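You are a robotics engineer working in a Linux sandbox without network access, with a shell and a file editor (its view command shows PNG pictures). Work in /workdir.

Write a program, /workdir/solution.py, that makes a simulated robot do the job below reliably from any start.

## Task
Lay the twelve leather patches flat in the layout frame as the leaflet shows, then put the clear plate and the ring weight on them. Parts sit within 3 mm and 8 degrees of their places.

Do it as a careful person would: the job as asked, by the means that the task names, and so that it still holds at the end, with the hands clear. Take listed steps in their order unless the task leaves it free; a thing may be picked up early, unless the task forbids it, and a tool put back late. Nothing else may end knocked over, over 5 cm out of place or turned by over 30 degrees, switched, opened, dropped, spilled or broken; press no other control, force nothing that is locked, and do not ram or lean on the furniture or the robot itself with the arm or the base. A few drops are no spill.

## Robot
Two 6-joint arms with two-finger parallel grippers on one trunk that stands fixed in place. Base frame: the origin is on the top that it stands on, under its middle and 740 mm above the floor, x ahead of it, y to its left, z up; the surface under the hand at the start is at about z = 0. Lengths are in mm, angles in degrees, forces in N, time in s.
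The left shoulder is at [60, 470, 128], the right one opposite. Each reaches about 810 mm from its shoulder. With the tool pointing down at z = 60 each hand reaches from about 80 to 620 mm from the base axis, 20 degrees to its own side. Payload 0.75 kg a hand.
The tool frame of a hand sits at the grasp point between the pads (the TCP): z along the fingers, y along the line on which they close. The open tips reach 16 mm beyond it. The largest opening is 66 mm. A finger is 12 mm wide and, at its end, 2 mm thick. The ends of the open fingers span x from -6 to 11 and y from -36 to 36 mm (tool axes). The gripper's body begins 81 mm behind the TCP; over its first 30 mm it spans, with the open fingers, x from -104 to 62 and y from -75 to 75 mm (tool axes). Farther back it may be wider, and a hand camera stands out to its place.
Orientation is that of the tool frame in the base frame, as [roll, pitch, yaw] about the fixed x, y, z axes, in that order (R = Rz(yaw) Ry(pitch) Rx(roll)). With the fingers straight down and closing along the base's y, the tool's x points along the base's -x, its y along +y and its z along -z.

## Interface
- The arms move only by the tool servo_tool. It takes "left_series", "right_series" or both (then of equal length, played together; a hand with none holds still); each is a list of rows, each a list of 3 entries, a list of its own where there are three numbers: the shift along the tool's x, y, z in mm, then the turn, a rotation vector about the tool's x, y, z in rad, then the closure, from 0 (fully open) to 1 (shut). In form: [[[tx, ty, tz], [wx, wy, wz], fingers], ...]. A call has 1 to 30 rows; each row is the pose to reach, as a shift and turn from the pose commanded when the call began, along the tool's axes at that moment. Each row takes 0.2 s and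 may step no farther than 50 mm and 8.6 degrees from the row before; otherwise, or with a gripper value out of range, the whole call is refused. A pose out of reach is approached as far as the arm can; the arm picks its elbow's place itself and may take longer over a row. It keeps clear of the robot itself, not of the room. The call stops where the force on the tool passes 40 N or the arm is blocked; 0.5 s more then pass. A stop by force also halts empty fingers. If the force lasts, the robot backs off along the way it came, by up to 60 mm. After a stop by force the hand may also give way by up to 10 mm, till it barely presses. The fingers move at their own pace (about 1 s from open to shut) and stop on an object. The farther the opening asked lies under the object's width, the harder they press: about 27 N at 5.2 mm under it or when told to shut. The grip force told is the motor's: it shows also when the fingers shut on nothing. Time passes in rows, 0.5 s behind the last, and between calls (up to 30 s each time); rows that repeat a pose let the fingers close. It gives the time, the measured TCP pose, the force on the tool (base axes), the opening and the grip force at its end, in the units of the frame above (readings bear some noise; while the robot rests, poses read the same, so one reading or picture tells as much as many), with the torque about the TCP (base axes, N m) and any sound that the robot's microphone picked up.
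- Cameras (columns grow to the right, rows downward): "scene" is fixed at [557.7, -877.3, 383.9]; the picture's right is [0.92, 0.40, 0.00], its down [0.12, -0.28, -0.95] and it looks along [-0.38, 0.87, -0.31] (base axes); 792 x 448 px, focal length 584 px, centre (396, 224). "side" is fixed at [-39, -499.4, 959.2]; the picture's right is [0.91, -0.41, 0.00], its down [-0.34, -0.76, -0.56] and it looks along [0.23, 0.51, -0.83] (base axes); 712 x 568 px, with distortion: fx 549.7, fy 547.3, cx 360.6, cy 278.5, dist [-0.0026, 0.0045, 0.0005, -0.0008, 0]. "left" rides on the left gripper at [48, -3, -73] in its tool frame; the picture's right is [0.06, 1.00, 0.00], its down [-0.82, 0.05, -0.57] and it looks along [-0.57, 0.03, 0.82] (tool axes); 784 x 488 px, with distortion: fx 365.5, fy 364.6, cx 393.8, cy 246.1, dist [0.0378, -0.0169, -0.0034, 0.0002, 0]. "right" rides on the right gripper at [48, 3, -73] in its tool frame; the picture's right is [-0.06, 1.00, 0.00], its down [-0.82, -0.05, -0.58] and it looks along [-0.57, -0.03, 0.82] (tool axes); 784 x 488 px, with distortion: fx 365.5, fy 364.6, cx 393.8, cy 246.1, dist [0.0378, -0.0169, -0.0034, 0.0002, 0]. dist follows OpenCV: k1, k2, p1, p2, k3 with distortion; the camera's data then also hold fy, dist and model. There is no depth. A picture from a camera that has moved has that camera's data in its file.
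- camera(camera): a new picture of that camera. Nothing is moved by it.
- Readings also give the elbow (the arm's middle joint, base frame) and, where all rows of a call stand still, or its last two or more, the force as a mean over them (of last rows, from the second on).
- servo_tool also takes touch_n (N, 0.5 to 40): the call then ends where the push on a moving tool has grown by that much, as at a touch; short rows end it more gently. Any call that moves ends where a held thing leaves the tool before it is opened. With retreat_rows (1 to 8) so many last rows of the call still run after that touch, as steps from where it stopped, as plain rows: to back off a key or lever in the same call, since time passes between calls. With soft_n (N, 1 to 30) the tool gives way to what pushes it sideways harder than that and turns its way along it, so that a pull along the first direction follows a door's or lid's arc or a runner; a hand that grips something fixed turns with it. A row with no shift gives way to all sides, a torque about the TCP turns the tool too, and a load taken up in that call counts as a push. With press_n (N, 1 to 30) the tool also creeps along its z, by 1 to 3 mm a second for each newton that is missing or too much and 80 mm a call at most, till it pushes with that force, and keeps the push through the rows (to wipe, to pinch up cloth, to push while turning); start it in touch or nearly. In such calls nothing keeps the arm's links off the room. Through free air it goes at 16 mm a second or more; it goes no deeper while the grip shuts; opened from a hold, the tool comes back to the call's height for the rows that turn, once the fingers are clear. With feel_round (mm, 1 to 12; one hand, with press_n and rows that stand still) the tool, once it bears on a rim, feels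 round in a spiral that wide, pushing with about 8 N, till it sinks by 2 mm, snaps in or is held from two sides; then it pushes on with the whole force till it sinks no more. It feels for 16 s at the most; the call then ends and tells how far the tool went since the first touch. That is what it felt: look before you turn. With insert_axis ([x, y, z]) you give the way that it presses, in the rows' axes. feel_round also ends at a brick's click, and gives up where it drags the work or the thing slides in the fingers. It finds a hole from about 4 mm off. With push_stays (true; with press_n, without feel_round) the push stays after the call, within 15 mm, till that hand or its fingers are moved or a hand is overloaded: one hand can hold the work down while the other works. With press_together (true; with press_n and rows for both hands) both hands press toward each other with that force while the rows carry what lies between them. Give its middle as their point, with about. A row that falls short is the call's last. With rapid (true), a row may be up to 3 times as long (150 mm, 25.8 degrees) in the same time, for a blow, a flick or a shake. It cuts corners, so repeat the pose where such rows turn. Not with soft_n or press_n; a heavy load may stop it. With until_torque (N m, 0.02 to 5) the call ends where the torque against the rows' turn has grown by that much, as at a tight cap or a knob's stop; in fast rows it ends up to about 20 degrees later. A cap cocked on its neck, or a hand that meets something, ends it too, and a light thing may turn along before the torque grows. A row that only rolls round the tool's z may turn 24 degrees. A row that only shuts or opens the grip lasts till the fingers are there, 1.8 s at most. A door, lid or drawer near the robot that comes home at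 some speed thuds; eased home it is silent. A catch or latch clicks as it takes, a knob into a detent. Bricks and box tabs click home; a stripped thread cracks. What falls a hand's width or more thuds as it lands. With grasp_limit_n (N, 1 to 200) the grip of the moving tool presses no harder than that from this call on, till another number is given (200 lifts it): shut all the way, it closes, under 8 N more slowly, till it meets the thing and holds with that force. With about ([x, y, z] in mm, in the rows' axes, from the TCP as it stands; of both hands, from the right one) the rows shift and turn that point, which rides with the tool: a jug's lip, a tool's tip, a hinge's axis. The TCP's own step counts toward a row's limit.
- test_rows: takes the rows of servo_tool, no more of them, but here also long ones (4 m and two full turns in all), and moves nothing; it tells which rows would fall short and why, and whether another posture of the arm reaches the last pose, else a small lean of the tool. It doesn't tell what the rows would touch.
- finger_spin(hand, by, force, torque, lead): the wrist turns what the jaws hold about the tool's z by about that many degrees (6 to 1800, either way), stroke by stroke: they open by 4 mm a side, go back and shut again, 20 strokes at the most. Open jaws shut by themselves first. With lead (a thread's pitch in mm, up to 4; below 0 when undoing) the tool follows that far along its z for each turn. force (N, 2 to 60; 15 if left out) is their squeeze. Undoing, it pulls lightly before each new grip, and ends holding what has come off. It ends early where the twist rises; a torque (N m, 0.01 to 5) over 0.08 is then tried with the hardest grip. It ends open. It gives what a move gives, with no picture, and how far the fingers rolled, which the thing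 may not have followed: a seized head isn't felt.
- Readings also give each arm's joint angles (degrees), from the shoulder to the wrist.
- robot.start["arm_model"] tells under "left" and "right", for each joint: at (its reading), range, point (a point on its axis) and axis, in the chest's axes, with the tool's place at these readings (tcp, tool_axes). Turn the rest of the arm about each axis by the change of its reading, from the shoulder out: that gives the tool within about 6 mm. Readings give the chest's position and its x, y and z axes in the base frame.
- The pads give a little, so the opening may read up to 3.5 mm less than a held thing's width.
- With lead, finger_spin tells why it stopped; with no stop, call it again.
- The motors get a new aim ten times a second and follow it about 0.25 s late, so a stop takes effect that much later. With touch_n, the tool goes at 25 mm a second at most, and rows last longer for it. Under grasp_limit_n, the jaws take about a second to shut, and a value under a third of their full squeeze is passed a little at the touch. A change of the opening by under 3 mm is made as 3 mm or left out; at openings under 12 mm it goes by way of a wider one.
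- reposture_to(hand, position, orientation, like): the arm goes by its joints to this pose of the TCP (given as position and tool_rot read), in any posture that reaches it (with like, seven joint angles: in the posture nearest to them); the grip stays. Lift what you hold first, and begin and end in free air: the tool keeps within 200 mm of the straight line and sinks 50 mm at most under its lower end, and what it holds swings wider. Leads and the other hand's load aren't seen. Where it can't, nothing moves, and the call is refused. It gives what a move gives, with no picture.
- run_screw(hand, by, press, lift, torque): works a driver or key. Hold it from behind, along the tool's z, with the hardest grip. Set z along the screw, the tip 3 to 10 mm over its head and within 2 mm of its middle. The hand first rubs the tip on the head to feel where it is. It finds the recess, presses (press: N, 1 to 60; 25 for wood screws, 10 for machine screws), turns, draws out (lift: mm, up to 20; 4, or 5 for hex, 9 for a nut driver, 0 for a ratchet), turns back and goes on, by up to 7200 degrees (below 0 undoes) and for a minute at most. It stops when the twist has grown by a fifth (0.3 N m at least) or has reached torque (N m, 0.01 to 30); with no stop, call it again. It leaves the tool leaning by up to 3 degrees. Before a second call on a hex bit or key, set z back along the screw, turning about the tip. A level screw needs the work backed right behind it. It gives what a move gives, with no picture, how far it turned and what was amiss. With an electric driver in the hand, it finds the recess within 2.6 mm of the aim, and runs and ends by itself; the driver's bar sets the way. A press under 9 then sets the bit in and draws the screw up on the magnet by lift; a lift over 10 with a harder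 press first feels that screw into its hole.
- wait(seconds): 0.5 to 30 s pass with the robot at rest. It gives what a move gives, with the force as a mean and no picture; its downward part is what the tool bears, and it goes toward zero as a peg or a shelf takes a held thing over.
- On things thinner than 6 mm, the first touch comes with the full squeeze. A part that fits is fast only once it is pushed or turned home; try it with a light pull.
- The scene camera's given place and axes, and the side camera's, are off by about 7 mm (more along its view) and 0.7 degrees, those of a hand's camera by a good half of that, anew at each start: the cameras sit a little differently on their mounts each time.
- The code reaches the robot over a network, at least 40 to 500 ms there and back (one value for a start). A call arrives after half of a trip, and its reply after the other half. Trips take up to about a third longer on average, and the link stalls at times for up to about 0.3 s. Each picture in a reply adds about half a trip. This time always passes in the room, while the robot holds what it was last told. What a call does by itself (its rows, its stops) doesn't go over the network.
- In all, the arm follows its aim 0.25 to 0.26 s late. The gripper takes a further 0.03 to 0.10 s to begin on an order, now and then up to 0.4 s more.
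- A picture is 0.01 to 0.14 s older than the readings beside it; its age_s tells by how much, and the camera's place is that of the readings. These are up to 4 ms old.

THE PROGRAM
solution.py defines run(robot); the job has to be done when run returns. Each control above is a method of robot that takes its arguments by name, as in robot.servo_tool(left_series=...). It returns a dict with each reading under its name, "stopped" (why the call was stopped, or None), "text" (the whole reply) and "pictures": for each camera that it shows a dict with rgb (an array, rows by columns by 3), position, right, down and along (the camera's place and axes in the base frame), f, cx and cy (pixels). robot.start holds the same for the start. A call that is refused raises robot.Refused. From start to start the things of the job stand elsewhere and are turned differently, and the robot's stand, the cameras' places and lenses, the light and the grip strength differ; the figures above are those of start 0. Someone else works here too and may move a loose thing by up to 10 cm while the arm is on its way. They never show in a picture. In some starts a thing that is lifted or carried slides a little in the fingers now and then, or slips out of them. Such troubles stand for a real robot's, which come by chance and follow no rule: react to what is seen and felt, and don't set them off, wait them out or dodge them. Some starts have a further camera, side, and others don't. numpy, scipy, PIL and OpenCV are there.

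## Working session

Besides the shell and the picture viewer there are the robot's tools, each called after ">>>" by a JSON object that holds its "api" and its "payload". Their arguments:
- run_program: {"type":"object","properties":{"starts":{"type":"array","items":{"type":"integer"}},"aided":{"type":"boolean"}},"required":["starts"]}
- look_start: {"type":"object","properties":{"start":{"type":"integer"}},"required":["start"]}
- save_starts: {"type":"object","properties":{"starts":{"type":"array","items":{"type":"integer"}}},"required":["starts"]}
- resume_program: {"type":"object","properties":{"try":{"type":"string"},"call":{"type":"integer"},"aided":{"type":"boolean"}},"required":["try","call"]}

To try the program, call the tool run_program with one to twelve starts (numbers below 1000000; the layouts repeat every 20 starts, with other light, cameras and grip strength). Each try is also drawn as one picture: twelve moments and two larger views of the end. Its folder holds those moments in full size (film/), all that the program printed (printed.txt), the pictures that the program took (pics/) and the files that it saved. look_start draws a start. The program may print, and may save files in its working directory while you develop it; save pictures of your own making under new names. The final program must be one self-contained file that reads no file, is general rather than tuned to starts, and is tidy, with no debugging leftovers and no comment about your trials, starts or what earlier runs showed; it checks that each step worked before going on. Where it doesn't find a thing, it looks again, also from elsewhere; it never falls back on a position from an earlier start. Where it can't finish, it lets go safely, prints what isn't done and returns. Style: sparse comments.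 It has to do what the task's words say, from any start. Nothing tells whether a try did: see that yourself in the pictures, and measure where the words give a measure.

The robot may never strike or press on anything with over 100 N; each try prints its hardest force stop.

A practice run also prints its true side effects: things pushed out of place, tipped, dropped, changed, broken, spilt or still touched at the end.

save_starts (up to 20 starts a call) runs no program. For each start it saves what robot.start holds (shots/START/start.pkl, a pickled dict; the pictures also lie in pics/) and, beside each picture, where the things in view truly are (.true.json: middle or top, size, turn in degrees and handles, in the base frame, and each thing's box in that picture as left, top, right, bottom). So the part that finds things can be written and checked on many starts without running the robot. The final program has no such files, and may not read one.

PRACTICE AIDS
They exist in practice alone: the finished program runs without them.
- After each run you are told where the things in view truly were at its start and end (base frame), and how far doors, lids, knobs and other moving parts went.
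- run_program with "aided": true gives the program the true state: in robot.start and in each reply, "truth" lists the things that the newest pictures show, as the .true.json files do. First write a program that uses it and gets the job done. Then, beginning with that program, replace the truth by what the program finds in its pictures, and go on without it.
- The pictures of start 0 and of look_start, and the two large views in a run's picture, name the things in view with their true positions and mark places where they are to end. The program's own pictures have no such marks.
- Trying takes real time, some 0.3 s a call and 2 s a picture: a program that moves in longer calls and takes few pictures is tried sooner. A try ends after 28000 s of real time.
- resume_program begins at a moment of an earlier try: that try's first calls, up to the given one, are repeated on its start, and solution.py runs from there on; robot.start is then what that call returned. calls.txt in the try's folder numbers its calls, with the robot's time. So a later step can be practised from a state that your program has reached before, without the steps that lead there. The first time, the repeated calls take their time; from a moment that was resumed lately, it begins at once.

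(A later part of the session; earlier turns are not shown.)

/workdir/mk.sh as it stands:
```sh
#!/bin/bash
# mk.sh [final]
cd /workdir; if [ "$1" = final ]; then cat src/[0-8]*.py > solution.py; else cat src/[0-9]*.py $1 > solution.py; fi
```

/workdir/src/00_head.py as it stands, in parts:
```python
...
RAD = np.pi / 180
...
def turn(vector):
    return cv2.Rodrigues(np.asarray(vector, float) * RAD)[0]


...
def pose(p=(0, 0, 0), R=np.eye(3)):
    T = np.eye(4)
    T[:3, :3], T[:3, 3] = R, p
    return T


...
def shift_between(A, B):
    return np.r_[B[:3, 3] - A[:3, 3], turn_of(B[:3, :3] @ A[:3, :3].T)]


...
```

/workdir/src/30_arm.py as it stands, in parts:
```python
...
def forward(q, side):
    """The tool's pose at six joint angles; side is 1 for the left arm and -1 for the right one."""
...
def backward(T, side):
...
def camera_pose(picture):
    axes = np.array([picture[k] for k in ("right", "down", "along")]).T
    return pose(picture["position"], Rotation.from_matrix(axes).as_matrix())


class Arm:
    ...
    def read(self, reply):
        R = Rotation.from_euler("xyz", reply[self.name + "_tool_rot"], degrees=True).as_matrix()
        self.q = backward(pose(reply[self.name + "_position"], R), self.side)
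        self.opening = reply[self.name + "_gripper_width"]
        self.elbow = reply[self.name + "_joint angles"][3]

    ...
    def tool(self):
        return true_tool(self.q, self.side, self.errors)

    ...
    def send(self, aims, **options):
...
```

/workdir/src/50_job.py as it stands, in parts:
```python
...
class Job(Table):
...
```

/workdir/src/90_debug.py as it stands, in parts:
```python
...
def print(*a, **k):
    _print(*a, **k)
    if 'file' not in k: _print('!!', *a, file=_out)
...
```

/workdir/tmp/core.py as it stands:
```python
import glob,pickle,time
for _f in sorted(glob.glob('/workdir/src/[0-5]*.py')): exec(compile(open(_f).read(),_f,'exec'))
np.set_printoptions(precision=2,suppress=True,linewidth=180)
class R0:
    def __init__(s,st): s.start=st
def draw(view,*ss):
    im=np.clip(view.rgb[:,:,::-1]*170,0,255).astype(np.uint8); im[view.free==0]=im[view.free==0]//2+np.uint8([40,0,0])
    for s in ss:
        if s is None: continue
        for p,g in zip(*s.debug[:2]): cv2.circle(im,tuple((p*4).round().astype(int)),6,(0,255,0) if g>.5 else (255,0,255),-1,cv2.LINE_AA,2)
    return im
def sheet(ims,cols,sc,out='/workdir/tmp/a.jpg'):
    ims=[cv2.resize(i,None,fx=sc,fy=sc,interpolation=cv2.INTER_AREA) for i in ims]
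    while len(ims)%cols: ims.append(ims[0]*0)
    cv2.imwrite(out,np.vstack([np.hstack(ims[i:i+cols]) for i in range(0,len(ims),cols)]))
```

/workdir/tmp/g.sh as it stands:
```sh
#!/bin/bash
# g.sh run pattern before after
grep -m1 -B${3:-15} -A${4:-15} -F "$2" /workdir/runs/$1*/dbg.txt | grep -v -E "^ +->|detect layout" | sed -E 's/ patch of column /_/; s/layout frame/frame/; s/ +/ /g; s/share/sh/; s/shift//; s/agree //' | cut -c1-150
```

```bash
cd /workdir && cat > tmp/creep2.py <<'E'
exec(open('/workdir/tmp/core.py').read()); import sys
L=pickle.load(open(glob.glob('/workdir/runs/'+sys.argv[1]+'*/log.pkl')[0],'rb')); st=L[0][2]; H=sys.argv[2]
f=lambda d,h:pose(d[h+'_position'],Rotation.from_euler('xyz',d[h+'_tool_rot'],degrees=True).as_matrix())
k=0
for i in range(1,len(L)):
    n,kw,d=L[i]
    if n=='camera' and kw['camera']==H and L[i-1][0]=='servo_tool':
        h=H; M=inv(f(st,h))@camera_pose(st['pictures'][h]); T=camera_pose(d['pictures'][h])@inv(M); P=f(L[i-1][2],h); k+=1
        if k==1: print(d.keys(), {a:b for a,b in d['pictures'][h].items()})
        if k%int(sys.argv[3])==0: print(i,'tool',shift_between(pose(),inv(P)@T),'base',(T-P)[:3,3],'at',P[:3,3].round(),'w',L[i-1][2][h+'_gripper_width'],'q',backward(P,1 if h=='left' else -1).round())
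E
python3 tmp/creep2.py 024_start107 right 3
```

```text
dict_keys(['stopped', 'taken', 'pictures']) {'position': array([263.4,  -4.4, 243.6]), 'right': array([ 0.06,  1.  , -0.02]), 'down': array([ 0.92, -0.05,  0.39]), 'along': array([ 0.39, -0.04, -0.92]), 'f': 365.5, 'cx': 393.8, 'cy': 246.1, 'fy': 364.6, 'dist': array([ 0.04, -0.02, -0.  ,  0.  ,  0.  ]), 'model': 'radial', 'age_s': 0.099}
8 tool [ 1.51 -1.02 -0.21 -0.06  0.1  -0.05] base [-0.23 -1.79  0.3 ] at [322. -62. 106.] w 66.0 q [58. 29. 71. -2. 82. 10.]
14 tool [ 0.37 -1.17  0.28  0.06  0.13  0.06] base [-0.46 -1.17 -0.14] at [ 218. -362.  167.] w 66.0 q [ 30. -22. 125.   5.  89.  31.]
38 tool [ 0.74  0.61  0.28  0.05  0.07 -0.1 ] base [-0.78  0.55 -0.3 ] at [ 255. -261.   74.] w 66.0 q [ 48.  -5. 127.  -1.  59.  45.]
97 tool [-0.16  0.16  0.36  0.07  0.01  0.03] base [ 0.16  0.15 -0.37] at [ 327. -264.   73.] w 58.1 q [ 38.   5. 115.  -1.  62.  39.]
160 tool [ 0.03  0.01  0.06  0.09  0.1  -0.  ] base [-0.03  0.   -0.06] at [ 333. -178.   70.] w 66.0 q [ 48.  16. 100.  -2.  67.  33.]
231 tool [-0.22  0.67  0.09 -0.09  0.01  0.12] base [ 0.28  0.65 -0.12] at [ 325. -351.   70.] w 65.7 q [ 25.  -3. 125.  -1.  60.  30.]
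241 tool [0.15 0.05 0.13 0.02 0.02 0.  ] base [-0.13  0.08 -0.13] at [287.  24.  43.] w 55.8 q [66. 46. 54. -2. 82. 81.]
300 tool [ 0.13  0.43  0.13  0.02  0.07 -0.  ] base [-0.18  0.41 -0.14] at [ 258. -177.   73.] w 60.7 q [ 57.   7. 112.  -1.  62.  51.]
310 tool [0.18 0.12 0.09 0.03 0.04 0.04] base [-0.17  0.13 -0.1 ] at [283. -28.  42.] w 44.6 q [64. 35. 74. -2. 74. 70.]
317 tool [ 0.35 -1.05 -0.05  0.05  0.02  0.15] base [-0.43 -1.02  0.1 ] at [ 247. -349.   72.] w 62.4 q [ 34. -15. 138.  -1.  60.  39.]
327 tool [ 0.28 -0.28  0.22 -0.03  0.09  0.04] base [-0.3  -0.26 -0.21] at [333. -34.  43.] w 47.9 q [59. 39. 67. -2. 76. 65.]
351 tool [ 0.47  0.5   0.14 -0.    0.04  0.02] base [-0.41  0.54 -0.17] at [157.  30.  69.] w 65.7 q [80. 36. 66. -2. 80. 86.]
363 tool [ 0.33 -0.27  0.09  0.05  0.06  0.02] base [-0.35 -0.24 -0.08] at [374. -38.  41.] w 50.5 q [55. 44. 59. -2. 80. 61.]
409 tool [-0.52 -0.89  0.78 -0.04 -0.1   0.02] base [ 0.87 -0.72 -0.63] at [ 442. -349.   71.] w 65.7 q [ 19.   7. 113.  -3.  46.   7.]
422 tool [ 1.35 -0.93 -0.3  -0.06 -0.01 -0.01] base [ 0.27 -1.64  0.07] at [336.  46. 105.] w 52.5 q [62. 44. 46.  0. 80. -4.]
448 tool [ 1.58 -0.98 -0.34 -0.    0.   -0.05] base [ 0.21 -1.87  0.07] at [335.  45. 106.] w 52.5 q [62. 43. 47. -0. 79. -3.]
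479 tool [ 1.59 -0.73 -0.38 -0.01 -0.   -0.03] base [-0.02 -1.79  0.1 ] at [335.  45. 106.] w 52.5 q [62. 43. 47. -0. 79. -3.]
495 tool [ 1.56 -0.5  -0.02 -0.05  0.04 -0.02] base [-0.19 -1.61 -0.24] at [336.  46. 105.] w 52.5 q [62. 43. 47. -0. 79. -3.]
521 tool [ 1.65 -0.62 -0.21 -0.02  0.07  0.02] base [-0.13 -1.77 -0.07] at [336.  46. 105.] w 52.5 q [62. 43. 47. -0. 79. -3.]
543 tool [ 1.39 -0.61 -0.09 -0.04  0.07  0.02] base [-0.02 -1.52 -0.15] at [335.  47.  93.] w 52.5 q [62. 43. 50. -1. 77. -3.]
556 tool [ 1.47 -0.73 -0.16  0.04 -0.01 -0.01] base [ 0.04 -1.64  0.03] at [336.  47. 106.] w 52.1 q [62. 50. 35. -1. 90. -3.]
570 tool [ 1.08 -0.87 -1.7  -0.04  0.04  0.03] base [ 0.23 -1.52  1.57] at [338.  48. 118.] w 66.0 q [62. 49. 34. -0. 90. -3.]
```

```bash
cd /workdir && cat > tmp/creep3.py <<'E'
exec(open('/workdir/tmp/core.py').read()); import sys
f=lambda d,h:pose(d[h+'_position'],Rotation.from_euler('xyz',d[h+'_tool_rot'],degrees=True).as_matrix())
for run in sys.argv[1:]:
  L=pickle.load(open(glob.glob('/workdir/runs/'+run+'*/log.pkl')[0],'rb')); st=L[0][2]
  for h,sd in (('right',-1),('left',1)):
    A=[];X=[]
    for i in range(1,len(L)):
        n,kw,d=L[i]
        if n=='camera' and kw['camera']==h and L[i-1][0]=='servo_tool':
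            M=inv(f(st,h))@camera_pose(st['pictures'][h]); T=camera_pose(d['pictures'][h])@inv(M); r=L[i-1][2]; P=f(r,h)
            j=np.array(r[h+'_joint angles'])[[0,1,3,4,5,6]]; F=forward(j,sd)
            A.append(np.r_[(P-F)[:3,3],(T-F)[:3,3],(T-P)[:3,3]]); X.append((P,T,F))
    A=np.array(A); print(run,h,len(A),'read-FK',A[:,:3].mean(0),A[:,:3].std(0),'cam-FK',A[:,3:6].mean(0),A[:,3:6].std(0),'cam-read',A[:,6:].mean(0),A[:,6:].std(0))
    # linear model: constant in tool frame + constant in base frame
    J=np.vstack([np.c_[P[:3,:3],np.eye(3)] for P,T,F in X]); y=A[:,6:].ravel(); c=np.linalg.lstsq(J,y,rcond=1e-2)[0]; print('     tool+base const',c,'res',(y-J@c).reshape(-1,3).std(0))
E
python3 tmp/creep3.py 024_start107 024_start108 024_start120
```

```text
024_start107 right 66 read-FK [0.04 0.03 0.05] [0.26 0.2  0.31] cam-FK [-0.04 -0.62  0.15] [0.4  0.86 0.5 ] cam-read [-0.08 -0.66  0.09] [0.31 0.85 0.42]
     tool+base const [ 1.36  0.52  0.26  1.14 -0.66  0.42] res [0.27 0.4  0.42]
024_start107 left 69 read-FK [ 0.08 -0.02  0.1 ] [0.26 0.2  0.25] cam-FK [ 0.2  -0.13  0.  ] [0.36 0.47 0.45] cam-read [ 0.12 -0.11 -0.1 ] [0.28 0.46 0.36]
     tool+base const [ 0.65  0.11 -1.4   0.73 -0.22 -1.51] res [0.26 0.45 0.36]
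024_start108 right 107 read-FK [0.07 0.03 0.15] [0.26 0.23 0.34] cam-FK [-0.21  0.42  0.28] [0.49 0.75 0.42] cam-read [-0.27  0.39  0.13] [0.45 0.71 0.31]
     tool+base const [-1.25  0.02  0.18 -1.18 -0.07  0.32] res [0.27 0.35 0.27]
024_start108 left 72 read-FK [ 0.06 -0.02  0.14] [0.23 0.22 0.27] cam-FK [-0.03 -0.14  0.02] [0.32 0.43 0.49] cam-read [-0.09 -0.12 -0.12] [0.28 0.42 0.45]
     tool+base const [ 0.38 -0.4  -0.88  0.31  0.24 -1.01] res [0.27 0.42 0.45]
024_start120 right 50 read-FK [ 0.12 -0.01  0.11] [0.23 0.22 0.21] cam-FK [-0.    0.25  0.05] [0.25 0.33 0.33] cam-read [-0.13  0.27 -0.06] [0.21 0.29 0.27]
     tool+base const [-0.84 -0.11 -0.34 -0.98  0.26 -0.34] res [0.21 0.25 0.27]
024_start120 left 65 read-FK [0.08 0.01 0.13] [0.27 0.23 0.28] cam-FK [-0.07  0.04  0.09] [0.39 0.37 0.38] cam-read [-0.15  0.03 -0.05] [0.28 0.29 0.31]
     tool+base const [-0.31 -0.21 -0.7  -0.4   0.28 -0.73] res [0.2  0.29 0.31]
```

```bash
cd /workdir && tmp/g.sh 024_start120 "again (call 397)" 22 26 | grep -v -E "pic"; python3 tmp/creep.py 024_start120 392 400 all; python3 - <<'E'
import pickle
L=pickle.load(open('/workdir/runs/024_start120/log.pkl','rb'))
for i in (395,396,397,398): print(i,L[i][0],L[i][1] and len(L[i][1].get('left_series',[])),{k:v for k,v in L[i][2].items() if k.startswith('left')})
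E
```

```text
 check clear plate 
 sight frame: 0.99 sh 0.32  [ 0.36 -0.04 -0.15 0.01 0.01 0.04]
 check clear plate: 0.82 sh 0.47  [-0.67 0.53 -0.39 -0.09 0.3 0.28]
 REST clear plate True [ -0.66 0.54 -0.39 -0.47 -0.13 -179.72] 
STEP ring weight call 386 t 433.3
 fetch ring weight
 plan left cost 8 width 54.0 play 12 tilt 8 yaw -60 at [421.38 11.27 -2.54 0.23 0.57 0.13]
 sight ring weight: 1.00 sh 1.00  [-0.75 0.08 -1.38 0.37 -0.11 -0.01]
 settle True 0 [-1.12 -0.03 -0.9 -0.23 -0.09 0.02]
 sight ring weight: 1.00 sh 1.00  [-0.01 -0.03 0.25 -0.07 -0.02 0.03]
 settle True 0 [ 0.11 -0.46 0.23 -0.3 -0.22 -0.03]
 descend 1 [ 0.97 -0.44 1.83 -0.08 -0.21 0.07]
 grip 0 -> 52.4
STEP ring weight call 395 t 445.2
 deliver left
 [call 397] stopped in row 4 (left hand): the arm was blocked; the commanded pose is now the measured one
!! again (call 397): left arm: stopped in row 4 (left hand): the arm was blocked; the commanded pose is now the measured one
STEP ring weight call 398 t 449.1
 deliver left
 look ring weight: 0.33 sh 0.78  [ 0.49 -0.51 0.35 0.03 0. -0.01]
 look ring weight: 1.00 sh 0.74  [ 0.87 -1.3 0.48 -7.74 -2.22 0.1 ]
 sight frame: 1.00 sh 0.26  [ 0.25 -0.51 -0.68 0.03 -0. -0.01]
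 look ring weight: 0.95 sh 0.74  [-0.02 -0.01 -0.01 -0. -0.01 0.01]
 sight frame: 0.99 sh 0.26  [-0.15 -0.29 0.65 -0.06 -0.01 0.01]
 look ring weight: 0.99 sh 0.74  [ 0. 0.03 0.01 -0.01 -0.01 0. ]
 sight frame: 0.99 sh 0.30  [-0.37 0.25 0.22 0.03 0.04 0.03]
 look ring weight: 0.99 sh 0.74  [ 0.01 -0.03 -0.03 -0.01 -0. 0. ]
 sight frame: 1.00 sh 0.26  [ 0.34 -0.34 0.39 -0.04 -0.02 0.01]
 look ring weight: 0.99 sh 0.74  [ 0. 0.01 -0.01 -0. -0.02 -0. ]
 sight frame: 0.98 sh 0.28  [-0.49 0.43 -0.76 0.11 0.06 0.02]
 settle True 4 [-0.01 -0.14 -0.81 -0.11 0.17 0.1 ]
 look ring weight: 0.97 sh 0.74  [-0. 0. 0. -0.01 -0. 0. ]
393 servo_ 441.9 [-0.9  -0.06 -4.11 -0.22 -0.   -0.11] dq [ 0.02 -0.09  1.    0.16 -1.08 -0.13] [ 52.  49.  53.   0.  70. -12.]
394 servo_ 443.6 [-0.1 -0.2  0.5  0.   0.   0. ] dq [ 0.02 -0.   -0.09 -0.    0.1   0.02] [ 52.  49.  52.   0.  70. -12.]
395 servo_ 445.2 [-0.67  0.66 50.31  0.22  0.22  0.09] dq [ 0.   -1.93 -6.09  0.01  8.33  0.14] [ 52.  47.  46.   0.  79. -11.]
396 servo_ 446.7 [-1.05  1.34 43.71  0.13  0.18 -0.01] dq [-0.02 -0.15 -8.09  0.05  8.46  0.03] [ 52.  47.  38.   0.  87. -11.]
397 servo_ 448.0 [-57.47   0.8  -64.21   5.43   3.97  -3.7 ] dq [ 4.67 -2.17 16.04 -0.05 -7.16  0.92] [ 56.  45.  54.   0.  80. -10.]
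399 servo_ 451.1 [-20.31  -3.37  72.02   0.35  -0.07  -1.3 ] dq [ 2.08 -3.45 -7.48 -0.27 11.19  0.86] [ 58.  41.  47.   0.  91. -10.]
395 servo_tool 5 {'left_position': [422.6, 7.6, 72.2], 'left_tool_rot': [178.8, 7.9, 116.8], 'left_contact_force': [1.7, -0.7, -7.4], 'left_ft_torque': [-0.12, -0.09, -0.01], 'left_gripper_width': 52.4, 'left_gripper_force': 32.4, 'left_joint angles': [51.7, 47.2, 0.0, 46.2, 0.4, 78.7, -11.5], 'left_elbow': [221.1, 264.9, 287.9], "left joints allow a turn about the tool's z of": [160.0, -180.0]}
396 servo_tool 4 {'left_position': [421.6, 8.9, 115.9], 'left_tool_rot': [178.9, 7.7, 116.8], 'left_contact_force': [-4.2, 6.2, -6.6], 'left_ft_torque': [-0.06, -0.09, -0.03], 'left_gripper_width': 52.1, 'left_gripper_force': 31.7, 'left_joint angles': [51.7, 47.1, 0.0, 38.2, 0.4, 87.0, -11.4], 'left_elbow': [220.9, 265.9, 289.1], "left joints allow a turn about the tool's z of": [160.0, -180.0]}
397 servo_tool 7 {'left_position': [365.1, 8.1, 51.4], 'left_tool_rot': [-179.8, 1.1, 113.2], 'left_contact_force': [1.6, 0.4, -3.2], 'left_ft_torque': [-0.01, 0.11, -0.02], 'left_gripper_width': 51.8, 'left_gripper_force': 31.5, 'left_joint angles': [56.4, 44.8, 0.0, 54.3, 0.4, 79.8, -10.5], 'left_elbow': [199.9, 258.9, 299.1], "left joints allow a turn about the tool's z of": [160.0, -180.0]}
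398 wait 0 {'left_position': [354.9, 7.6, 39.8], 'left_tool_rot': [-179.7, 0.3, 112.4], 'left_contact_force': [1.8, -0.7, -1.1], 'left_mean force': [1.14, -0.98, -3.35], 'left_ft_torque': [0.07, 0.06, -0.01], 'left_gripper_width': 51.8, 'left_gripper_force': 31.2, 'left_joint angles': [57.3, 44.8, 0.0, 56.6, 0.4, 78.4, -10.3], 'left_elbow': [197.0, 255.9, 299.0]}
```

```bash
cd /workdir && python3 - <<'E'
exec(open('/workdir/tmp/core.py').read())
L=pickle.load(open('/workdir/runs/024_start120/log.pkl','rb'))
f=lambda d,h:pose(d[h+'_position'],Rotation.from_euler('xyz',d[h+'_tool_rot'],degrees=True).as_matrix())
for i in (396,397,399,400):
    if L[i][0]!='servo_tool': continue
    P=f(L[i-1][2],'left'); print(i,L[i][2]['t'],P[:3,3],'->',f(L[i][2],'left')[:3,3])
    for r in L[i][1]['left_series']:
        T=P@pose(r[0],turn(np.array(r[1])/RAD)); print('   ',T[:3,3],backward(T,1).round(1))
E
sed -n '396,400p' runs/024_start120/calls.txt | cut -c1-300; ls runs/024_start120/film
```

```text
396 446.7 [422.6   7.6  72.2] -> [421.6   8.9 115.9]
    [422.32   7.68  83.14] [ 51.8  46.9  44.7   0.4  80.4 -11.4]
    [422.2    7.91  94.64] [ 51.8  46.8  42.7   0.4  82.5 -11.3]
    [421.38   9.06  85.48] [ 51.8  48.8  40.5   0.4  84.7 -11.2]
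    [421.22   9.3   90.3 ] [ 51.8  49.7  38.    0.4  87.1 -11.2]
397 448.0 [421.6   8.9 115.9] -> [365.1   8.1  51.4]
    [396.16   7.44 133.47] [ 53.7  40.1  47.7   0.7  82.6 -11.2]
    [372.17   4.57 132.88] [ 55.8  36.8  53.7   0.9  79.9 -10.9]
    [348.32   1.84 132.39] [ 58.   34.   58.7   1.   77.8 -10.7]
    [324.43  -0.88 132.03] [ 60.3  31.6  62.9   1.1  76.  -10.4]
    [300.51  -3.58 131.78] [ 62.6  29.5  66.5   1.2  74.4 -10.2]
    [276.66  -6.24 131.64] [65.1 27.7 69.5  1.3 73.1 -9.9]
    [252.89  -8.86 131.63] [67.6 26.1 72.1  1.3 72.  -9.7]
399 451.1 [354.9   7.6  39.8] -> [344.7   4.6 123.4]
    [351.6    2.85  62.56] [ 57.9  42.6  56.3   0.4  79.  -10.1]
    [347.75  -1.08  85.37] [58.5 40.4 55.9  0.4 79.6 -9.9]
    [347.19  -0.1   98.71] [58.5 39.8 54.5  0.3 81.7 -9.9]
    [346.6    0.88 112.04] [58.5 39.3 52.9  0.3 83.8 -9.8]
    [345.99   1.88 125.35] [58.5 38.9 51.1  0.3 86.1 -9.8]
    [345.36   2.89 138.64] [58.5 38.6 49.   0.3 88.4 -9.7]
    [344.83   3.74 147.31] [58.5 39.  46.7  0.3 90.8 -9.7]
400 452.7 [344.7   4.6 123.4] -> [252.7 -11.1 124.6]
    [324.95   2.96 128.29] [60.2 36.6 54.5  0.6 86.  -9.6]
    [307.07  -0.49 126.67] [62.  33.9 59.6  0.9 82.2 -9.5]
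    [289.11  -3.89 125.11] [63.8 31.5 64.   1.1 78.7 -9.5]
    [271.13  -7.25 123.61] [65.7 29.4 68.   1.2 75.4 -9.5]
    [253.44 -10.44 122.18] [67.7 27.5 71.5  1.1 72.2 -9.5]
396 446.7 s servo_tool
397 448.0 s servo_tool
398 449.1 s wait
399 451.1 s servo_tool
400 452.7 s servo_tool
00_0s.png
01_26s.png
02_55s.png
03_78s.png
04_103s.png
05_130s.png
06_163s.png
07_210s.png
08_260s.png
09_322s.png
10_398s.png
11_472s.png
```

```bash
cd /workdir && python3 tmp/creep.py 024_start108 394 408 all | cut -c1-75; python3 tmp/creep.py 024_start108 716 726 all | cut -c1-75;  python3 tmp/creep.py 024_start106 399 405 all | cut -c1-75; cat > tmp/e10.py <<'E'
RESUME='/workdir/runs/024_start120/ck_395.pkl'
def _run(L):
    job=Job(L); arm=job.arms[1]; print('q',arm.q,'aim-q',arm.aim-arm.q,'learnt',arm.joints.learnt[1])
    def go(d,n):
        try: arm.send([arm.aim+np.array(d)*(i+1)/n for i in range(n)])
        except Trouble as t: print('  stop',str(t)[:70])
        print(d[1:3],n,'t',L.t,'q',arm.q[1:3],'aim-q',(arm.aim-arm.q)[1:3],'z',arm.tool[2,3].round())
    go([0,-1,0,0,0,0],1); go([0,-2,0,0,0,0],2); go([0,0,0,0,0,0],1); go([0,-4,0,0,0,0],1); go([0,0,0,0,0,0],1); go([0,0,0,0,0,0],3)
    go([0,8,0,0,0,0],6); go([0,0,-8,0,8,0],4); go([0,-3,0,0,0,0],1); go([0,0,0,0,0,0],1); go([0,-4,0,0,0,0],1); go([0,0,0,0,0,0],1); go([0,0,0,0,0,0],3)
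    go([0,6,0,0,0,0],6); go([0,-10,8,0,0,0],3); go([0,0,0,0,0,0],1); go([0,0,0,0,0,0],3)
E
./mk.sh tmp/e10.py
```

```text
395 servo_ 458.7 [ -9.04  -4.44 -21.08   0.18  -0.15   0.06] dq [ 0.75 -0.4
396 servo_ 459.5 [ -0.92  -0.99 -10.58  -0.64   0.41   0.18] dq [ 0.    1.0
397 servo_ 460.3 [ 0.23  0.22  0.09  0.08 -0.11  0.1 ] dq [ 0.02 -0.04  0.0
398 servo_ 461.1 [ 0.39  1.3   2.09  0.66 -0.31 -0.18] dq [ 0.03 -0.42  0.3
399 servo_ 461.9 [ 0.31  0.76 -2.2   0.2  -0.03  0.01] dq [-0.02  0.18  0.1
400 servo_ 464.3 [ 4.28  1.18 -0.29  0.31  0.05  0.21] dq [-0.47  0.38 -0.6
401 servo_ 465.6 [ 0.59  0.49 32.81  0.31  0.05  0.01] dq [-0.11 -2.16 -2.8
402 servo_ 467.4 [ 0.91  0.93  4.49  0.45 -0.38 -0.09] dq [ 0.02 -0.43 -0.1
403 camera None [-0.14 -0.43 -0.    0.04  0.05  0.03] dq [-0.03 -0.11  0.18
404 servo_ 469.2 [ -6.39  -3.47 -33.79  -0.03   0.05  -0.03] dq [ 0.49  1.0
405 servo_ 470.1 [ 0.31  1.08 -3.1   0.39 -0.06  0.51] dq [-0.04  0.17  0.3
406 servo_ 472.1 [ 5.27 -0.88 -0.12 -0.24 -0.27  0.19] dq [-0.45  0.35 -0.6
407 servo_ 473.3 [ 1.86  1.16 31.89  0.27 -0.24  0.21] dq [-0.1  -1.99 -2.9
717 camera None [0.14 0.09 0.18 0.05 0.04 0.03] dq [-0.03  0.03 -0.07  0.05
718 servo_ 743.9 [ -33.11  -11.8  -126.67   -0.14    0.19    0.8 ] dq [  2.
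719 servo_ 744.7 [ 0.9   2.75 -1.7  -0.   -0.   -0.4 ] dq [ 0.03  0.61 -0.7
720 servo_ 745.5 [ 1.83  3.7   0.94 -0.04 -0.5  -0.1 ] dq [ 0.19  0.55 -1.2
721 servo_ 746.3 [ 0.1   0.57 -1.15  0.33  0.38  0.15] dq [-0.18  0.14  0.0
722 servo_ 747.1 [-0.02  0.03 -0.19  0.11  0.09 -0.02] dq [-0.05 -0.02  0.0
723 servo_ 747.9 [ 0.03  0.04 -0.01  0.19 -0.11  0.06] dq [ 0.01 -0.14  0.2
724 servo_ 749.5 [ 0.25 -0.2   0.12  0.01  0.2   0.  ] dq [-0.12  0.04 -0.0
725 servo_ 750.7 [ 0.31 -0.27 36.9   0.39 -0.03 -0.27] dq [-0.11 -2.81 -2.5
400 servo_ 433.0 [ -8.54  14.13 -30.92   0.1   -0.09  -0.28] dq [ 0.18  0.2
401 servo_ 433.8 [ 1.67 -2.76 -2.31 -0.59  0.11 -0.01] dq [-0.24  0.46 -0.2
402 servo_ 434.6 [ 1.14  0.35 -3.6   0.18 -0.13  0.  ] dq [-0.06  0.48  0.1
403 servo_ 436.2 [ 1.33 -2.37  0.1   0.18 -0.13  0.3 ] dq [ 0.11  0.48 -0.7
404 servo_ 437.4 [ 0.79 -2.72 35.07 -0.36 -0.34  0.3 ] dq [ 0.16 -3.28 -2.9
```

>>> {"api": "resume_program", "payload": {"try": "runs/024_start120", "call": 395}}

```text
start 120: the program ran to its end; ended at 463 s after 17 calls; force stops 0; side effects: pw weight is still touched; picture: runs/025_start120/film.png
truly, at the start (base frame, mm): layout frame middle [256.0, -7.0, 19.0], turned -89.0 degrees; leather patch middle [201.0, -316.0, 19.0], turned -79.0 degrees; leather patch middle [195.0, 213.0, 19.0], turned -104.0 degrees; leather patch middle [272.0, -314.0, 19.0], turned -82.0 degrees; leather patch middle [276.0, 299.0, 19.0], turned -98.0 degrees; leather patch middle [268.0, -226.0, 19.0], turned -73.0 degrees; leather patch middle [198.0, 387.0, 19.0], turned -101.0 degrees; leather patch middle [281.0, -398.0, 19.0], turned -83.0 degrees; leather patch middle [273.0, 215.0, 19.0], turned -81.0 degrees; leather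 patch middle [273.0, 386.0, 19.0], turned -106.0 degrees; leather patch middle [196.0, -231.0, 19.0], turned -80.0 degrees; leather patch middle [202.0, -402.0, 19.0], turned -91.0 degrees; leather patch middle [195.0, 303.0, 19.0], turned -82.0 degrees; pressing plate middle [397.0, 296.0, 51.0], turned -92.0 degrees; ring weight middle [424.0, 11.0, 16.0], turned 12.0 degrees; patch board middle [316.0, -312.0, 9.0], turned -87.0 degrees
truly, at the end (base frame, mm): layout frame middle [256.0, -7.0, 19.0], turned -89.0 degrees; leather patch middle [209.0, 69.0, 18.0], turned -89.0 degrees; leather patch middle [253.0, 72.0, 18.0], turned -89.0 degrees; leather patch middle [297.0, 75.0, 18.0], turned -89.0 degrees; leather patch middle [215.0, 19.0, 18.0], turned -89.0 degrees; leather patch middle [259.0, 19.0, 18.0], turned -89.0 degrees; leather patch middle [303.0, 21.0, 18.0], turned -87.0 degrees; leather patch middle [209.0, -35.0, 18.0], turned -89.0 degrees; leather patch middle [251.0, -34.0, 18.0], turned -89.0 degrees; leather patch middle [294.0, -33.0, 18.0], turned -89.0 degrees; leather patch middle [215.0, -89.0, 18.0], turned -88.0 degrees; leather patch middle [260.0, -86.0, 18.0], turned -89.0 degrees; leather patch middle [302.0, -84.0, 18.0], turned -89.0 degrees; pressing plate middle [255.0, -7.0, 51.0], turned -89.0 degrees; ring weight middle [405.0, 31.0, 168.0], turned 14.0 degrees; patch board middle [316.0, -312.0, 9.0], turned -87.0 degrees
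q [ 51.77  47.15  46.35   0.39  78.52 -11.4 ] aim-q [ 0.15 -3.63 -1.45  0.04  0.65  0.11] learnt [-0.87  0.02]
[-1, 0] 1 t 446.1 q [46.55 45.4 ] aim-q [-4.03 -0.5 ] z 78.0
[-2, 0] 2 t 447.0 q [44.3  45.34] aim-q [-3.77 -0.44] z 101.0
[0, 0] 1 t 447.8 q [44.21 45.45] aim-q [-3.69 -0.55] z 102.0
[-4, 0] 1 t 448.6 q [40.18 45.73] aim-q [-3.66 -0.83] z 141.0
[0, 0] 1 t 449.4 q [40.08 45.75] aim-q [-3.55 -0.85] z 142.0
[0, 0] 3 t 450.5 q [39.95 45.89] aim-q [-3.43 -0.99] z 143.0
[8, 0] 6 t 452.3 q [45.29 45.59] aim-q [-0.77 -0.69] z 90.0
[0, -8] 4 t 453.7 q [45.26 38.92] aim-q [-0.74 -2.02] z 125.0
[-3, 0] 1 t 454.5 q [45.22 37.89] aim-q [-3.7  -0.99] z 131.0
[0, 0] 1 t 455.2 q [45.27 37.73] aim-q [-3.75 -0.83] z 131.0
[-4, 0] 1 t 456.0 q [43.9 37.9] aim-q [-6.38 -1.  ] z 144.0
[0, 0] 1 t 456.8 q [43.9  37.82] aim-q [-6.38 -0.92] z 144.0
[0, 0] 3 t 458.0 q [43.95 37.61] aim-q [-6.43 -0.71] z 145.0
[6, 0] 6 t 459.8 q [45.04 36.78] aim-q [-1.52  0.12] z 138.0
[-10, 8] 3 t 461.0 q [37.1 45.4] aim-q [-3.57 -0.5 ] z 169.0
[0, 0] 1 t 461.8 q [37.02 45.54] aim-q [-3.5  -0.64] z 169.0
[0, 0] 3 t 463.0 q [37.   45.53] aim-q [-3.48 -0.63] z 169.0
cpu 0 s, nudges 0
```

```bash
cd /workdir && python3 - <<'E'
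import pickle
L=pickle.load(open('/workdir/runs/025_start120/log.pkl','rb'))
for n,kw,d in L:
    if n=='servo_tool': print(d['t'],d['left_position'],d['left_contact_force'],d['left_ft_torque'],d['left_joint angles'][1::2],d['left_gripper_width'],[k for k in d if 'allow' not in k and not k.startswith(('left_','right_','chest')) and k not in('t','stopped','pictures')])
E
python3 - <<'E'
import cv2,glob
f=sorted(glob.glob('/workdir/runs/025_start120/film/*.png')); print(f)
ims=[cv2.imread(f[i]) for i in (6,8)]; import numpy as np
cv2.imwrite('/workdir/tmp/a.jpg',np.hstack(ims))
E
```

```text
446.1 [423.4, 6.7, 83.4] [0.5, 0.2, -7.0] [-0.13, -0.06, 0.0] [46.6, 45.4, 79.4] 52.1 []
447.0 [424.3, 4.9, 107.0] [5.5, -6.4, -4.5] [0.06, 0.06, -0.01] [44.3, 45.4, 79.2] 52.1 []
447.8 [424.3, 4.8, 107.3] [5.3, -5.5, -5.0] [0.02, 0.02, 0.0] [44.2, 45.4, 79.2] 52.1 []
448.6 [424.5, 5.8, 147.2] [1.4, -1.6, -4.9] [-0.1, -0.03, 0.0] [40.2, 45.7, 79.0] 52.1 []
449.4 [424.4, 5.8, 148.2] [3.6, -5.2, -5.0] [-0.08, -0.05, 0.04] [40.1, 45.7, 79.1] 52.1 []
450.5 [424.4, 5.9, 148.7] [3.1, -4.9, -5.7] [-0.03, -0.01, 0.0] [40.1, 45.7, 79.1] 52.1 []
452.3 [423.2, 5.6, 95.3] [-0.4, 1.4, -3.3] [0.11, 0.07, -0.01] [45.3, 45.5, 79.3] 52.1 []
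453.7 [421.4, 8.0, 130.2] [-6.0, 6.1, -6.6] [-0.04, -0.1, 0.02] [45.3, 38.8, 86.4] 52.1 []
454.5 [421.6, 7.4, 136.2] [6.2, -6.9, -4.4] [0.07, 0.07, 0.01] [45.3, 37.7, 87.1] 52.1 []
455.2 [421.7, 7.4, 136.6] [3.3, -5.6, -4.3] [0.05, 0.03, 0.01] [45.3, 37.7, 87.1] 52.1 []
456.0 [421.5, 8.2, 149.6] [10.9, -13.9, -4.7] [0.01, -0.06, 0.01] [44.0, 37.8, 87.2] 52.1 []
456.8 [421.4, 8.2, 150.0] [10.6, -13.2, -4.9] [-0.02, -0.07, 0.0] [43.9, 37.8, 87.2] 52.1 []
458.0 [421.6, 7.9, 150.7] [9.7, -13.2, -3.4] [-0.02, -0.05, 0.01] [43.9, 37.7, 87.2] 52.1 []
459.8 [422.0, 7.2, 144.0] [-4.8, 6.4, -5.8] [-0.04, 0.03, -0.02] [45.0, 36.8, 87.7] 52.1 []
461.0 [406.0, 27.5, 174.0] [7.0, -9.0, -1.7] [0.07, 0.08, 0.02] [37.1, 45.4, 87.3] 52.1 []
461.8 [405.6, 27.9, 173.9] [6.9, -8.4, -1.8] [0.09, 0.06, 0.04] [37.0, 45.6, 87.2] 52.1 []
463.0 [405.6, 28.0, 174.1] [4.8, -8.0, -2.8] [0.06, 0.06, 0.01] [36.9, 45.6, 87.2] 52.1 []
['/workdir/runs/025_start120/film/00_0s.png', '/workdir/runs/025_start120/film/01_26s.png', '/workdir/runs/025_start120/film/02_55s.png', '/workdir/runs/025_start120/film/03_78s.png', '/workdir/runs/025_start120/film/04_103s.png', '/workdir/runs/025_start120/film/05_130s.png', '/workdir/runs/025_start120/film/06_153s.png', '/workdir/runs/025_start120/film/07_197s.png', '/workdir/runs/025_start120/film/08_247s.png', '/workdir/runs/025_start120/film/09_306s.png', '/workdir/runs/025_start120/film/10_378s.png', '/workdir/runs/025_start120/film/11_463s.png']
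```

View /workdir/tmp/a.jpg

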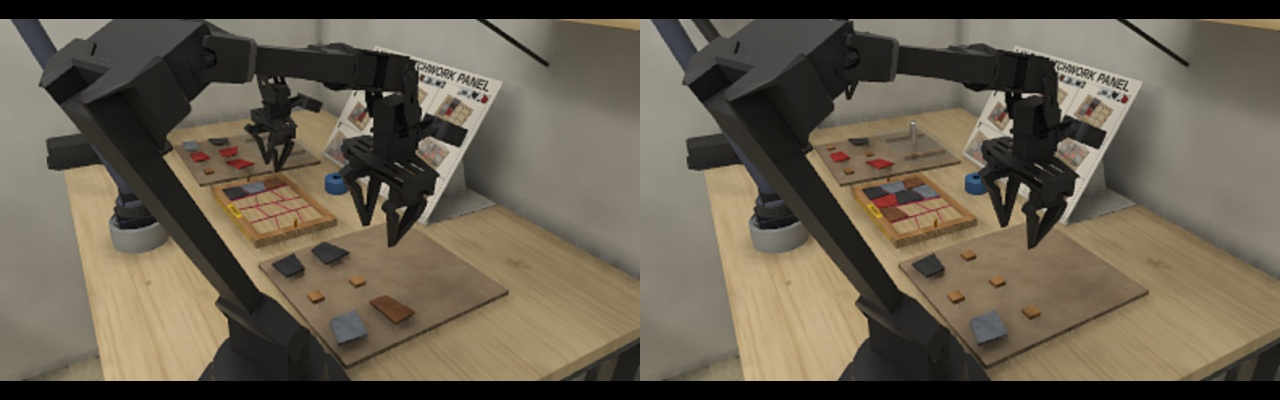

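```bash
cd /workdir && cat > tmp/e10.py <<'E'
RESUME='/workdir/runs/024_start120/ck_395.pkl'
def _run(L):
    job=Job(L); arm=job.arms[1]
    def go(d,n,say=True):
        try: arm.send([arm.aim+np.array(d)*(i+1)/n for i in range(n)])
        except Trouble as t: print('  stop',str(t)[:70])
        r=L.log[-1][2]
        if say: print(d[0:3],'q',arm.q[[0,1,2,4]].round(1),'aim-q',(arm.aim-arm.q)[[1,2,4]].round(1),'z',arm.tool[2,3].round(),r['left_contact_force'])
    def to(q2,q3,q1=None):
        d=np.zeros(6); d[1]=q2-arm.aim[1]; d[2]=q3-arm.aim[2]; d[4]=(171-q2-q3-1)-arm.aim[4]
        if q1: d[0]=q1-arm.aim[0]
        go(d.round(1).tolist(),10)
    for q3,q1 in ((42,None),(37,None),(32,None),(37,62)):
        to(44,q3,q1); go([0,-4,0,0,0,0],4)
        for k in range(3): go([0,-3,0,0,0,0],3)
        print()
E
./mk.sh tmp/e10.py
```

```text
(no output)
```

>>> {"api": "resume_program", "payload": {"try": "runs/024_start120", "call": 395}}

```text
start 120: the program ran to its end; ended at 476 s after 20 calls; force stops 0; side effects: pw weight is still touched; picture: runs/026_start120/film.png
truly, at the start (base frame, mm): layout frame middle [256.0, -7.0, 19.0], turned -89.0 degrees; leather patch middle [201.0, -316.0, 19.0], turned -79.0 degrees; leather patch middle [195.0, 213.0, 19.0], turned -104.0 degrees; leather patch middle [272.0, -314.0, 19.0], turned -82.0 degrees; leather patch middle [276.0, 299.0, 19.0], turned -98.0 degrees; leather patch middle [268.0, -226.0, 19.0], turned -73.0 degrees; leather patch middle [198.0, 387.0, 19.0], turned -101.0 degrees; leather patch middle [281.0, -398.0, 19.0], turned -83.0 degrees; leather patch middle [273.0, 215.0, 19.0], turned -81.0 degrees; leather patch middle [273.0, 386.0, 19.0], turned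 -106.0 degrees; leather patch middle [196.0, -231.0, 19.0], turned -80.0 degrees; leather patch middle [202.0, -402.0, 19.0], turned -91.0 degrees; leather patch middle [195.0, 303.0, 19.0], turned -82.0 degrees; pressing plate middle [397.0, 296.0, 51.0], turned -92.0 degrees; ring weight middle [424.0, 11.0, 16.0], turned 12.0 degrees; patch board middle [316.0, -312.0, 9.0], turned -87.0 degrees
truly, at the end (base frame, mm): layout frame middle [256.0, -7.0, 19.0], turned -89.0 degrees; leather patch middle [209.0, 69.0, 18.0], turned -89.0 degrees; leather patch middle [253.0, 72.0, 18.0], turned -89.0 degrees; leather patch middle [297.0, 75.0, 18.0], turned -89.0 degrees; leather patch middle [215.0, 19.0, 18.0], turned -89.0 degrees; leather patch middle [259.0, 19.0, 18.0], turned -89.0 degrees; leather patch middle [303.0, 21.0, 18.0], turned -87.0 degrees; leather patch middle [209.0, -35.0, 18.0], turned -89.0 degrees; leather patch middle [251.0, -34.0, 18.0], turned -89.0 degrees; leather patch middle [294.0, -33.0, 18.0], turned -89.0 degrees; leather patch middle [215.0, -89.0, 18.0], turned -88.0 degrees; leather patch middle [260.0, -86.0, 18.0], turned -89.0 degrees; leather patch middle [302.0, -84.0, 18.0], turned -89.0 degrees; pressing plate middle [255.0, -7.0, 51.0], turned -89.0 degrees; ring weight middle [327.0, -33.0, 234.0], turned 4.0 degrees; patch board middle [316.0, -312.0, 9.0], turned -87.0 degrees
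[0.0, 0.5, -2.9] q [51.8 47.  43.8 83.1] aim-q [-3.  -1.8  0.9] z 81.0 [-0.6, 1.5, -6.9]
[0, -4, 0] q [51.8 44.1 42.4 84.3] aim-q [-4.1 -0.4 -0.3] z 118.0 [2.3, -2.4, -6.3]
[0, -3, 0] q [51.8 40.9 42.5 84.2] aim-q [-3.9 -0.5 -0.2] z 149.0 [0.9, -3.3, -6.2]
[0, -3, 0] q [51.8 37.7 42.7 83.9] aim-q [-3.6 -0.7  0.1] z 181.0 [4.7, -5.9, -3.7]
[0, -3, 0] q [51.8 35.1 42.1 84.5] aim-q [-4.  -0.1 -0.5] z 210.0 [4.3, -5.5, -3.4]

[0.0, 13.0, -5.0] q [51.9 44.7 38.4 88.5] aim-q [-0.6 -1.4  0.5] z 133.0 [-3.3, 4.9, -5.2]
[0, -4, 0] q [51.9 44.  37.4 89.4] aim-q [-4.  -0.4 -0.4] z 145.0 [3.3, -4.3, -5.2]
[0, -3, 0] q [51.9 40.6 37.9 88.8] aim-q [-3.5 -0.9  0.2] z 177.0 [5.5, -6.8, -3.2]
[0, -3, 0] q [51.8 37.8 37.7 89. ] aim-q [-3.8 -0.7 -0. ] z 206.0 [2.9, -3.9, -5.4]
[0, -3, 0] q [51.9 34.7 37.8 89.2] aim-q [-3.7 -0.8 -0.2] z 235.0 [1.2, -1.6, -6.3]

[0.0, 13.0, -5.0] q [52.  45.5 32.1 94.3] aim-q [-1.4 -0.1 -0.3] z 158.0 [-6.1, 7.5, -7.6]
[0, -4, 0] q [51.9 43.6 32.6 93.9] aim-q [-3.6 -0.6  0.1] z 174.0 [6.7, -8.7, -1.1]
[0, -3, 0] q [52.  40.7 32.8 94. ] aim-q [-3.6 -0.8 -0. ] z 201.0 [4.5, -4.3, -3.8]
[0, -3, 0] q [52.  37.3 33.1 93.8] aim-q [-3.3 -1.1  0.1] z 233.0 [3.5, -3.8, -3.8]
[0, -3, 0] q [51.9 34.4 32.9 93.9] aim-q [-3.4 -0.9  0.1] z 263.0 [5.0, -3.8, -2.9]

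[10.1, 13.0, 5.0] q [61.9 44.5 38.1 88.6] aim-q [-0.5 -1.1  0.4] z 136.0 [1.0, -1.5, -3.7]
[0, -4, 0] q [61.9 43.4 38.1 88.7] aim-q [-3.3 -1.1  0.2] z 148.0 [4.8, -9.8, -1.7]
[0, -3, 0] q [61.9 41.2 37.3 89.2] aim-q [-4.1 -0.3 -0.2] z 174.0 [5.5, -8.1, -3.6]
[0, -3, 0] q [62.  38.1 37.4 89.3] aim-q [-4.  -0.4 -0.3] z 204.0 [0.5, 0.1, -6.1]
[0, -3, 0] q [62.  35.1 37.2 89.4] aim-q [-4.1 -0.2 -0.4] z 235.0 [1.4, -3.3, -4.8]

cpu 0 s, nudges 0
```

```bash
cd /workdir && cat > tmp/t28.py <<'E'
exec(open('/workdir/tmp/core.py').read())
import re
f=lambda d,h:pose(d[h+'_position'],Rotation.from_euler('xyz',d[h+'_tool_rot'],degrees=True).as_matrix())
for run in ('025','026'):
    L=pickle.load(open(glob.glob('/workdir/runs/'+run+'*/log.pkl')[0],'rb'))
    lag=[np.array(m.split(),float) for m in re.findall(r'aim-q \[(.*?)\]',open(glob.glob('/workdir/runs/'+run+'*/printed.txt')[0]).read())]
    S=[d for n,kw,d in L if n=='servo_tool']; lag=lag[-len(S):]
    for d,l in zip(S,lag):
        T=f(d,'left'); q=backward(T,1); J=np.array([shift_between(T,forward(q+e*.01,1))*100 for e in np.eye(6)])
        w=np.r_[np.array(d['left_contact_force'])/1000/RAD,d['left_ft_torque']]
        print(run,q[1:3].round(1),'lag',l[:2],'tau',(J@w)[1:3])
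E
python3 tmp/t28.py
```

```text
025 [46.6 45.4] lag [-4.03 -0.5 ] tau [3.98 2.14]
025 [44.3 45.3] lag [-3.77 -0.44] tau [ 2.57 -0.03]
025 [44.2 45.5] lag [-3.69 -0.55] tau [2.82 0.25]
025 [40.2 45.7] lag [-3.66 -0.83] tau [2.84 1.26]
025 [40.1 45.7] lag [-3.55 -0.85] tau [2.98 0.58]
025 [40.  45.9] lag [-3.43 -0.99] tau [3.45 0.99]
025 [45.3 45.6] lag [-0.77 -0.69] tau [2.12 1.51]
025 [45.3 38.9] lag [-0.74 -2.02] tau [3.76 3.51]
025 [45.2 37.9] lag [-3.7  -0.99] tau [2.76 0.07]
025 [45.3 37.7] lag [-3.75 -0.83] tau [2.64 0.45]
025 [43.9 37.9] lag [-6.38 -1.  ] tau [ 3.11 -1.16]
025 [43.9 37.8] lag [-6.38 -0.92] tau [ 3.19 -1.  ]
025 [44.  37.6] lag [-6.43 -0.71] tau [ 2.32 -1.39]
025 [45.  36.8] lag [-1.52  0.12] tau [3.27 3.15]
025 [37.1 45.4] lag [-3.57 -0.5 ] tau [ 1.58 -1.12]
025 [37.  45.5] lag [-3.5  -0.64] tau [ 1.62 -1.01]
025 [37.  45.5] lag [-3.48 -0.63] tau [ 2.08 -0.44]
026 [47.  43.8] lag [-3.  -1.8] tau [3.93 2.39]
026 [44.1 42.4] lag [-4.1 -0.4] tau [3.64 1.48]
026 [40.9 42.5] lag [-3.9 -0.5] tau [3.56 1.47]
026 [37.7 42.7] lag [-3.6 -0.7] tau [2.48 0.11]
026 [35.1 42.1] lag [-4.  -0.1] tau [2.66 0.44]
026 [44.7 38.4] lag [-0.6 -1.4] tau [2.97 2.66]
026 [44.  37.4] lag [-4.  -0.4] tau [3.19 0.94]
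026 [40.6 37.9] lag [-3.5 -0.9] tau [ 2.39 -0.04]
026 [37.8 37.7] lag [-3.8 -0.7] tau [3.49 1.27]
026 [34.7 37.8] lag [-3.7 -0.8] tau [3.71 1.9 ]
026 [45.5 32.1] lag [-1.4 -0.1] tau [3.94 3.62]
026 [43.6 32.6] lag [-3.6 -0.6] tau [ 1.26 -0.95]
026 [40.7 32.8] lag [-3.6 -0.8] tau [2.7  0.62]
026 [37.3 33.1] lag [-3.3 -1.1] tau [2.67 0.76]
026 [34.4 32.9] lag [-3.4 -0.9] tau [2.42 0.48]
026 [44.5 38.1] lag [-0.5 -1.1] tau [2.26 1.01]
026 [43.4 38.1] lag [-3.3 -1.1] tau [ 1.33 -1.03]
026 [41.2 37.3] lag [-4.1 -0.3] tau [ 2.58 -0.11]
026 [38.1 37.4] lag [-4.  -0.4] tau [3.35 1.9 ]
026 [35.1 37.2] lag [-4.1 -0.2] tau [3.1  1.29]
```

```bash
cd /workdir && cat > tmp/e10.py <<'E'
RESUME='/workdir/runs/024_start120/ck_395.pkl'
def _run(L):
    job=Job(L); arm=job.arms[1]
    def go(d,n):
        try: arm.send([arm.aim+np.array(d)*(i+1)/n for i in range(n)])
        except Trouble as t: out.append('STOP')
        out.append('%.1f(%.1f)'%(arm.q[1],(arm.aim-arm.q)[1]))
    def to(q2,q3,n):
        d=np.zeros(6); d[1]=q2-arm.aim[1]; d[2]=q3-arm.aim[2]; d[4]=(171-q2-q3-1)-arm.aim[4]; go(d,n)
    for q3,first,rows in ((37,1,1),(37,1,4),(37,3,1),(37,3,2),(37,3,4),(45,1,1),(41,1,1),(33,1,1),(37,1,1),(37,3,4)):
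        out=[]; to(38,45,8); to(44.5,45,6); to(44.5,q3,4); go([0,-3,0,0,0,0],first); go([0,-4,0,0,0,0],rows); go([0]*6,2)
        print(q3,first,rows,*out)
E
./mk.sh tmp/e10.py
```

```text
(no output)
```

>>> {"api": "resume_program", "payload": {"try": "runs/024_start120", "call": 395}}

```text
start 120: the program ran to its end; ended at 528 s after 60 calls; force stops 0; side effects: pw weight is still touched; picture: runs/027_start120/film.png
truly, at the start (base frame, mm): layout frame middle [256.0, -7.0, 19.0], turned -89.0 degrees; leather patch middle [201.0, -316.0, 19.0], turned -79.0 degrees; leather patch middle [195.0, 213.0, 19.0], turned -104.0 degrees; leather patch middle [272.0, -314.0, 19.0], turned -82.0 degrees; leather patch middle [276.0, 299.0, 19.0], turned -98.0 degrees; leather patch middle [268.0, -226.0, 19.0], turned -73.0 degrees; leather patch middle [198.0, 387.0, 19.0], turned -101.0 degrees; leather patch middle [281.0, -398.0, 19.0], turned -83.0 degrees; leather patch middle [273.0, 215.0, 19.0], turned -81.0 degrees; leather patch middle [273.0, 386.0, 19.0], turned -106.0 degrees; leather patch middle [196.0, -231.0, 19.0], turned -80.0 degrees; leather patch middle [202.0, -402.0, 19.0], turned -91.0 degrees; leather patch middle [195.0, 303.0, 19.0], turned -82.0 degrees; pressing plate middle [397.0, 296.0, 51.0], turned -92.0 degrees; ring weight middle [424.0, 11.0, 16.0], turned 12.0 degrees; patch board middle [316.0, -312.0, 9.0], turned -87.0 degrees
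truly, at the end (base frame, mm): layout frame middle [256.0, -7.0, 19.0], turned -89.0 degrees; leather patch middle [209.0, 69.0, 18.0], turned -89.0 degrees; leather patch middle [253.0, 72.0, 18.0], turned -89.0 degrees; leather patch middle [297.0, 75.0, 18.0], turned -89.0 degrees; leather patch middle [215.0, 19.0, 18.0], turned -89.0 degrees; leather patch middle [259.0, 19.0, 18.0], turned -89.0 degrees; leather patch middle [303.0, 21.0, 18.0], turned -87.0 degrees; leather patch middle [209.0, -35.0, 18.0], turned -89.0 degrees; leather patch middle [251.0, -34.0, 18.0], turned -89.0 degrees; leather patch middle [294.0, -33.0, 18.0], turned -89.0 degrees; leather patch middle [215.0, -89.0, 18.0], turned -88.0 degrees; leather patch middle [260.0, -86.0, 18.0], turned -89.0 degrees; leather patch middle [302.0, -84.0, 18.0], turned -89.0 degrees; pressing plate middle [255.0, -7.0, 51.0], turned -89.0 degrees; ring weight middle [417.0, 14.0, 170.0], turned 14.0 degrees; patch board middle [316.0, -312.0, 9.0], turned -87.0 degrees
37 1 1 41.2(-3.2) 45.7(-1.2) 45.7(-1.2) 45.6(-4.1) 41.3(-3.8) 41.1(-3.6)
37 1 4 41.0(-3.0) 45.6(-1.1) 45.8(-1.3) 45.5(-4.0) 41.3(-3.8) 41.2(-3.7)
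37 3 1 41.1(-3.1) 45.5(-1.0) 45.6(-1.1) 45.5(-4.0) 41.1(-3.6) 40.7(-3.2)
37 3 2 40.9(-2.9) 45.4(-0.9) 45.8(-1.3) 45.9(-4.4) 41.7(-4.2) 41.1(-3.6)
37 3 4 41.1(-3.1) 45.5(-1.0) 45.5(-1.0) 45.5(-4.0) 41.5(-4.0) 41.6(-4.1)
45 1 1 41.4(-3.4) 45.4(-0.9) 45.4(-0.9) 45.3(-3.8) 41.1(-3.6) 41.0(-3.5)
41 1 1 40.9(-2.9) 45.4(-0.9) 45.4(-0.9) 45.0(-3.5) 40.9(-3.4) 40.6(-3.1)
33 1 1 40.6(-2.6) 45.3(-0.8) 45.7(-1.2) 45.1(-3.6) 41.4(-3.9) 41.2(-3.7)
37 1 1 41.1(-3.1) 45.8(-1.3) 45.8(-1.3) 44.8(-3.3) 41.3(-3.8) 41.0(-3.5)
37 3 4 40.8(-2.8) 45.7(-1.2) 45.8(-1.3) 45.5(-4.0) 41.7(-4.2) 41.6(-4.1)
cpu 0 s, nudges 0
```

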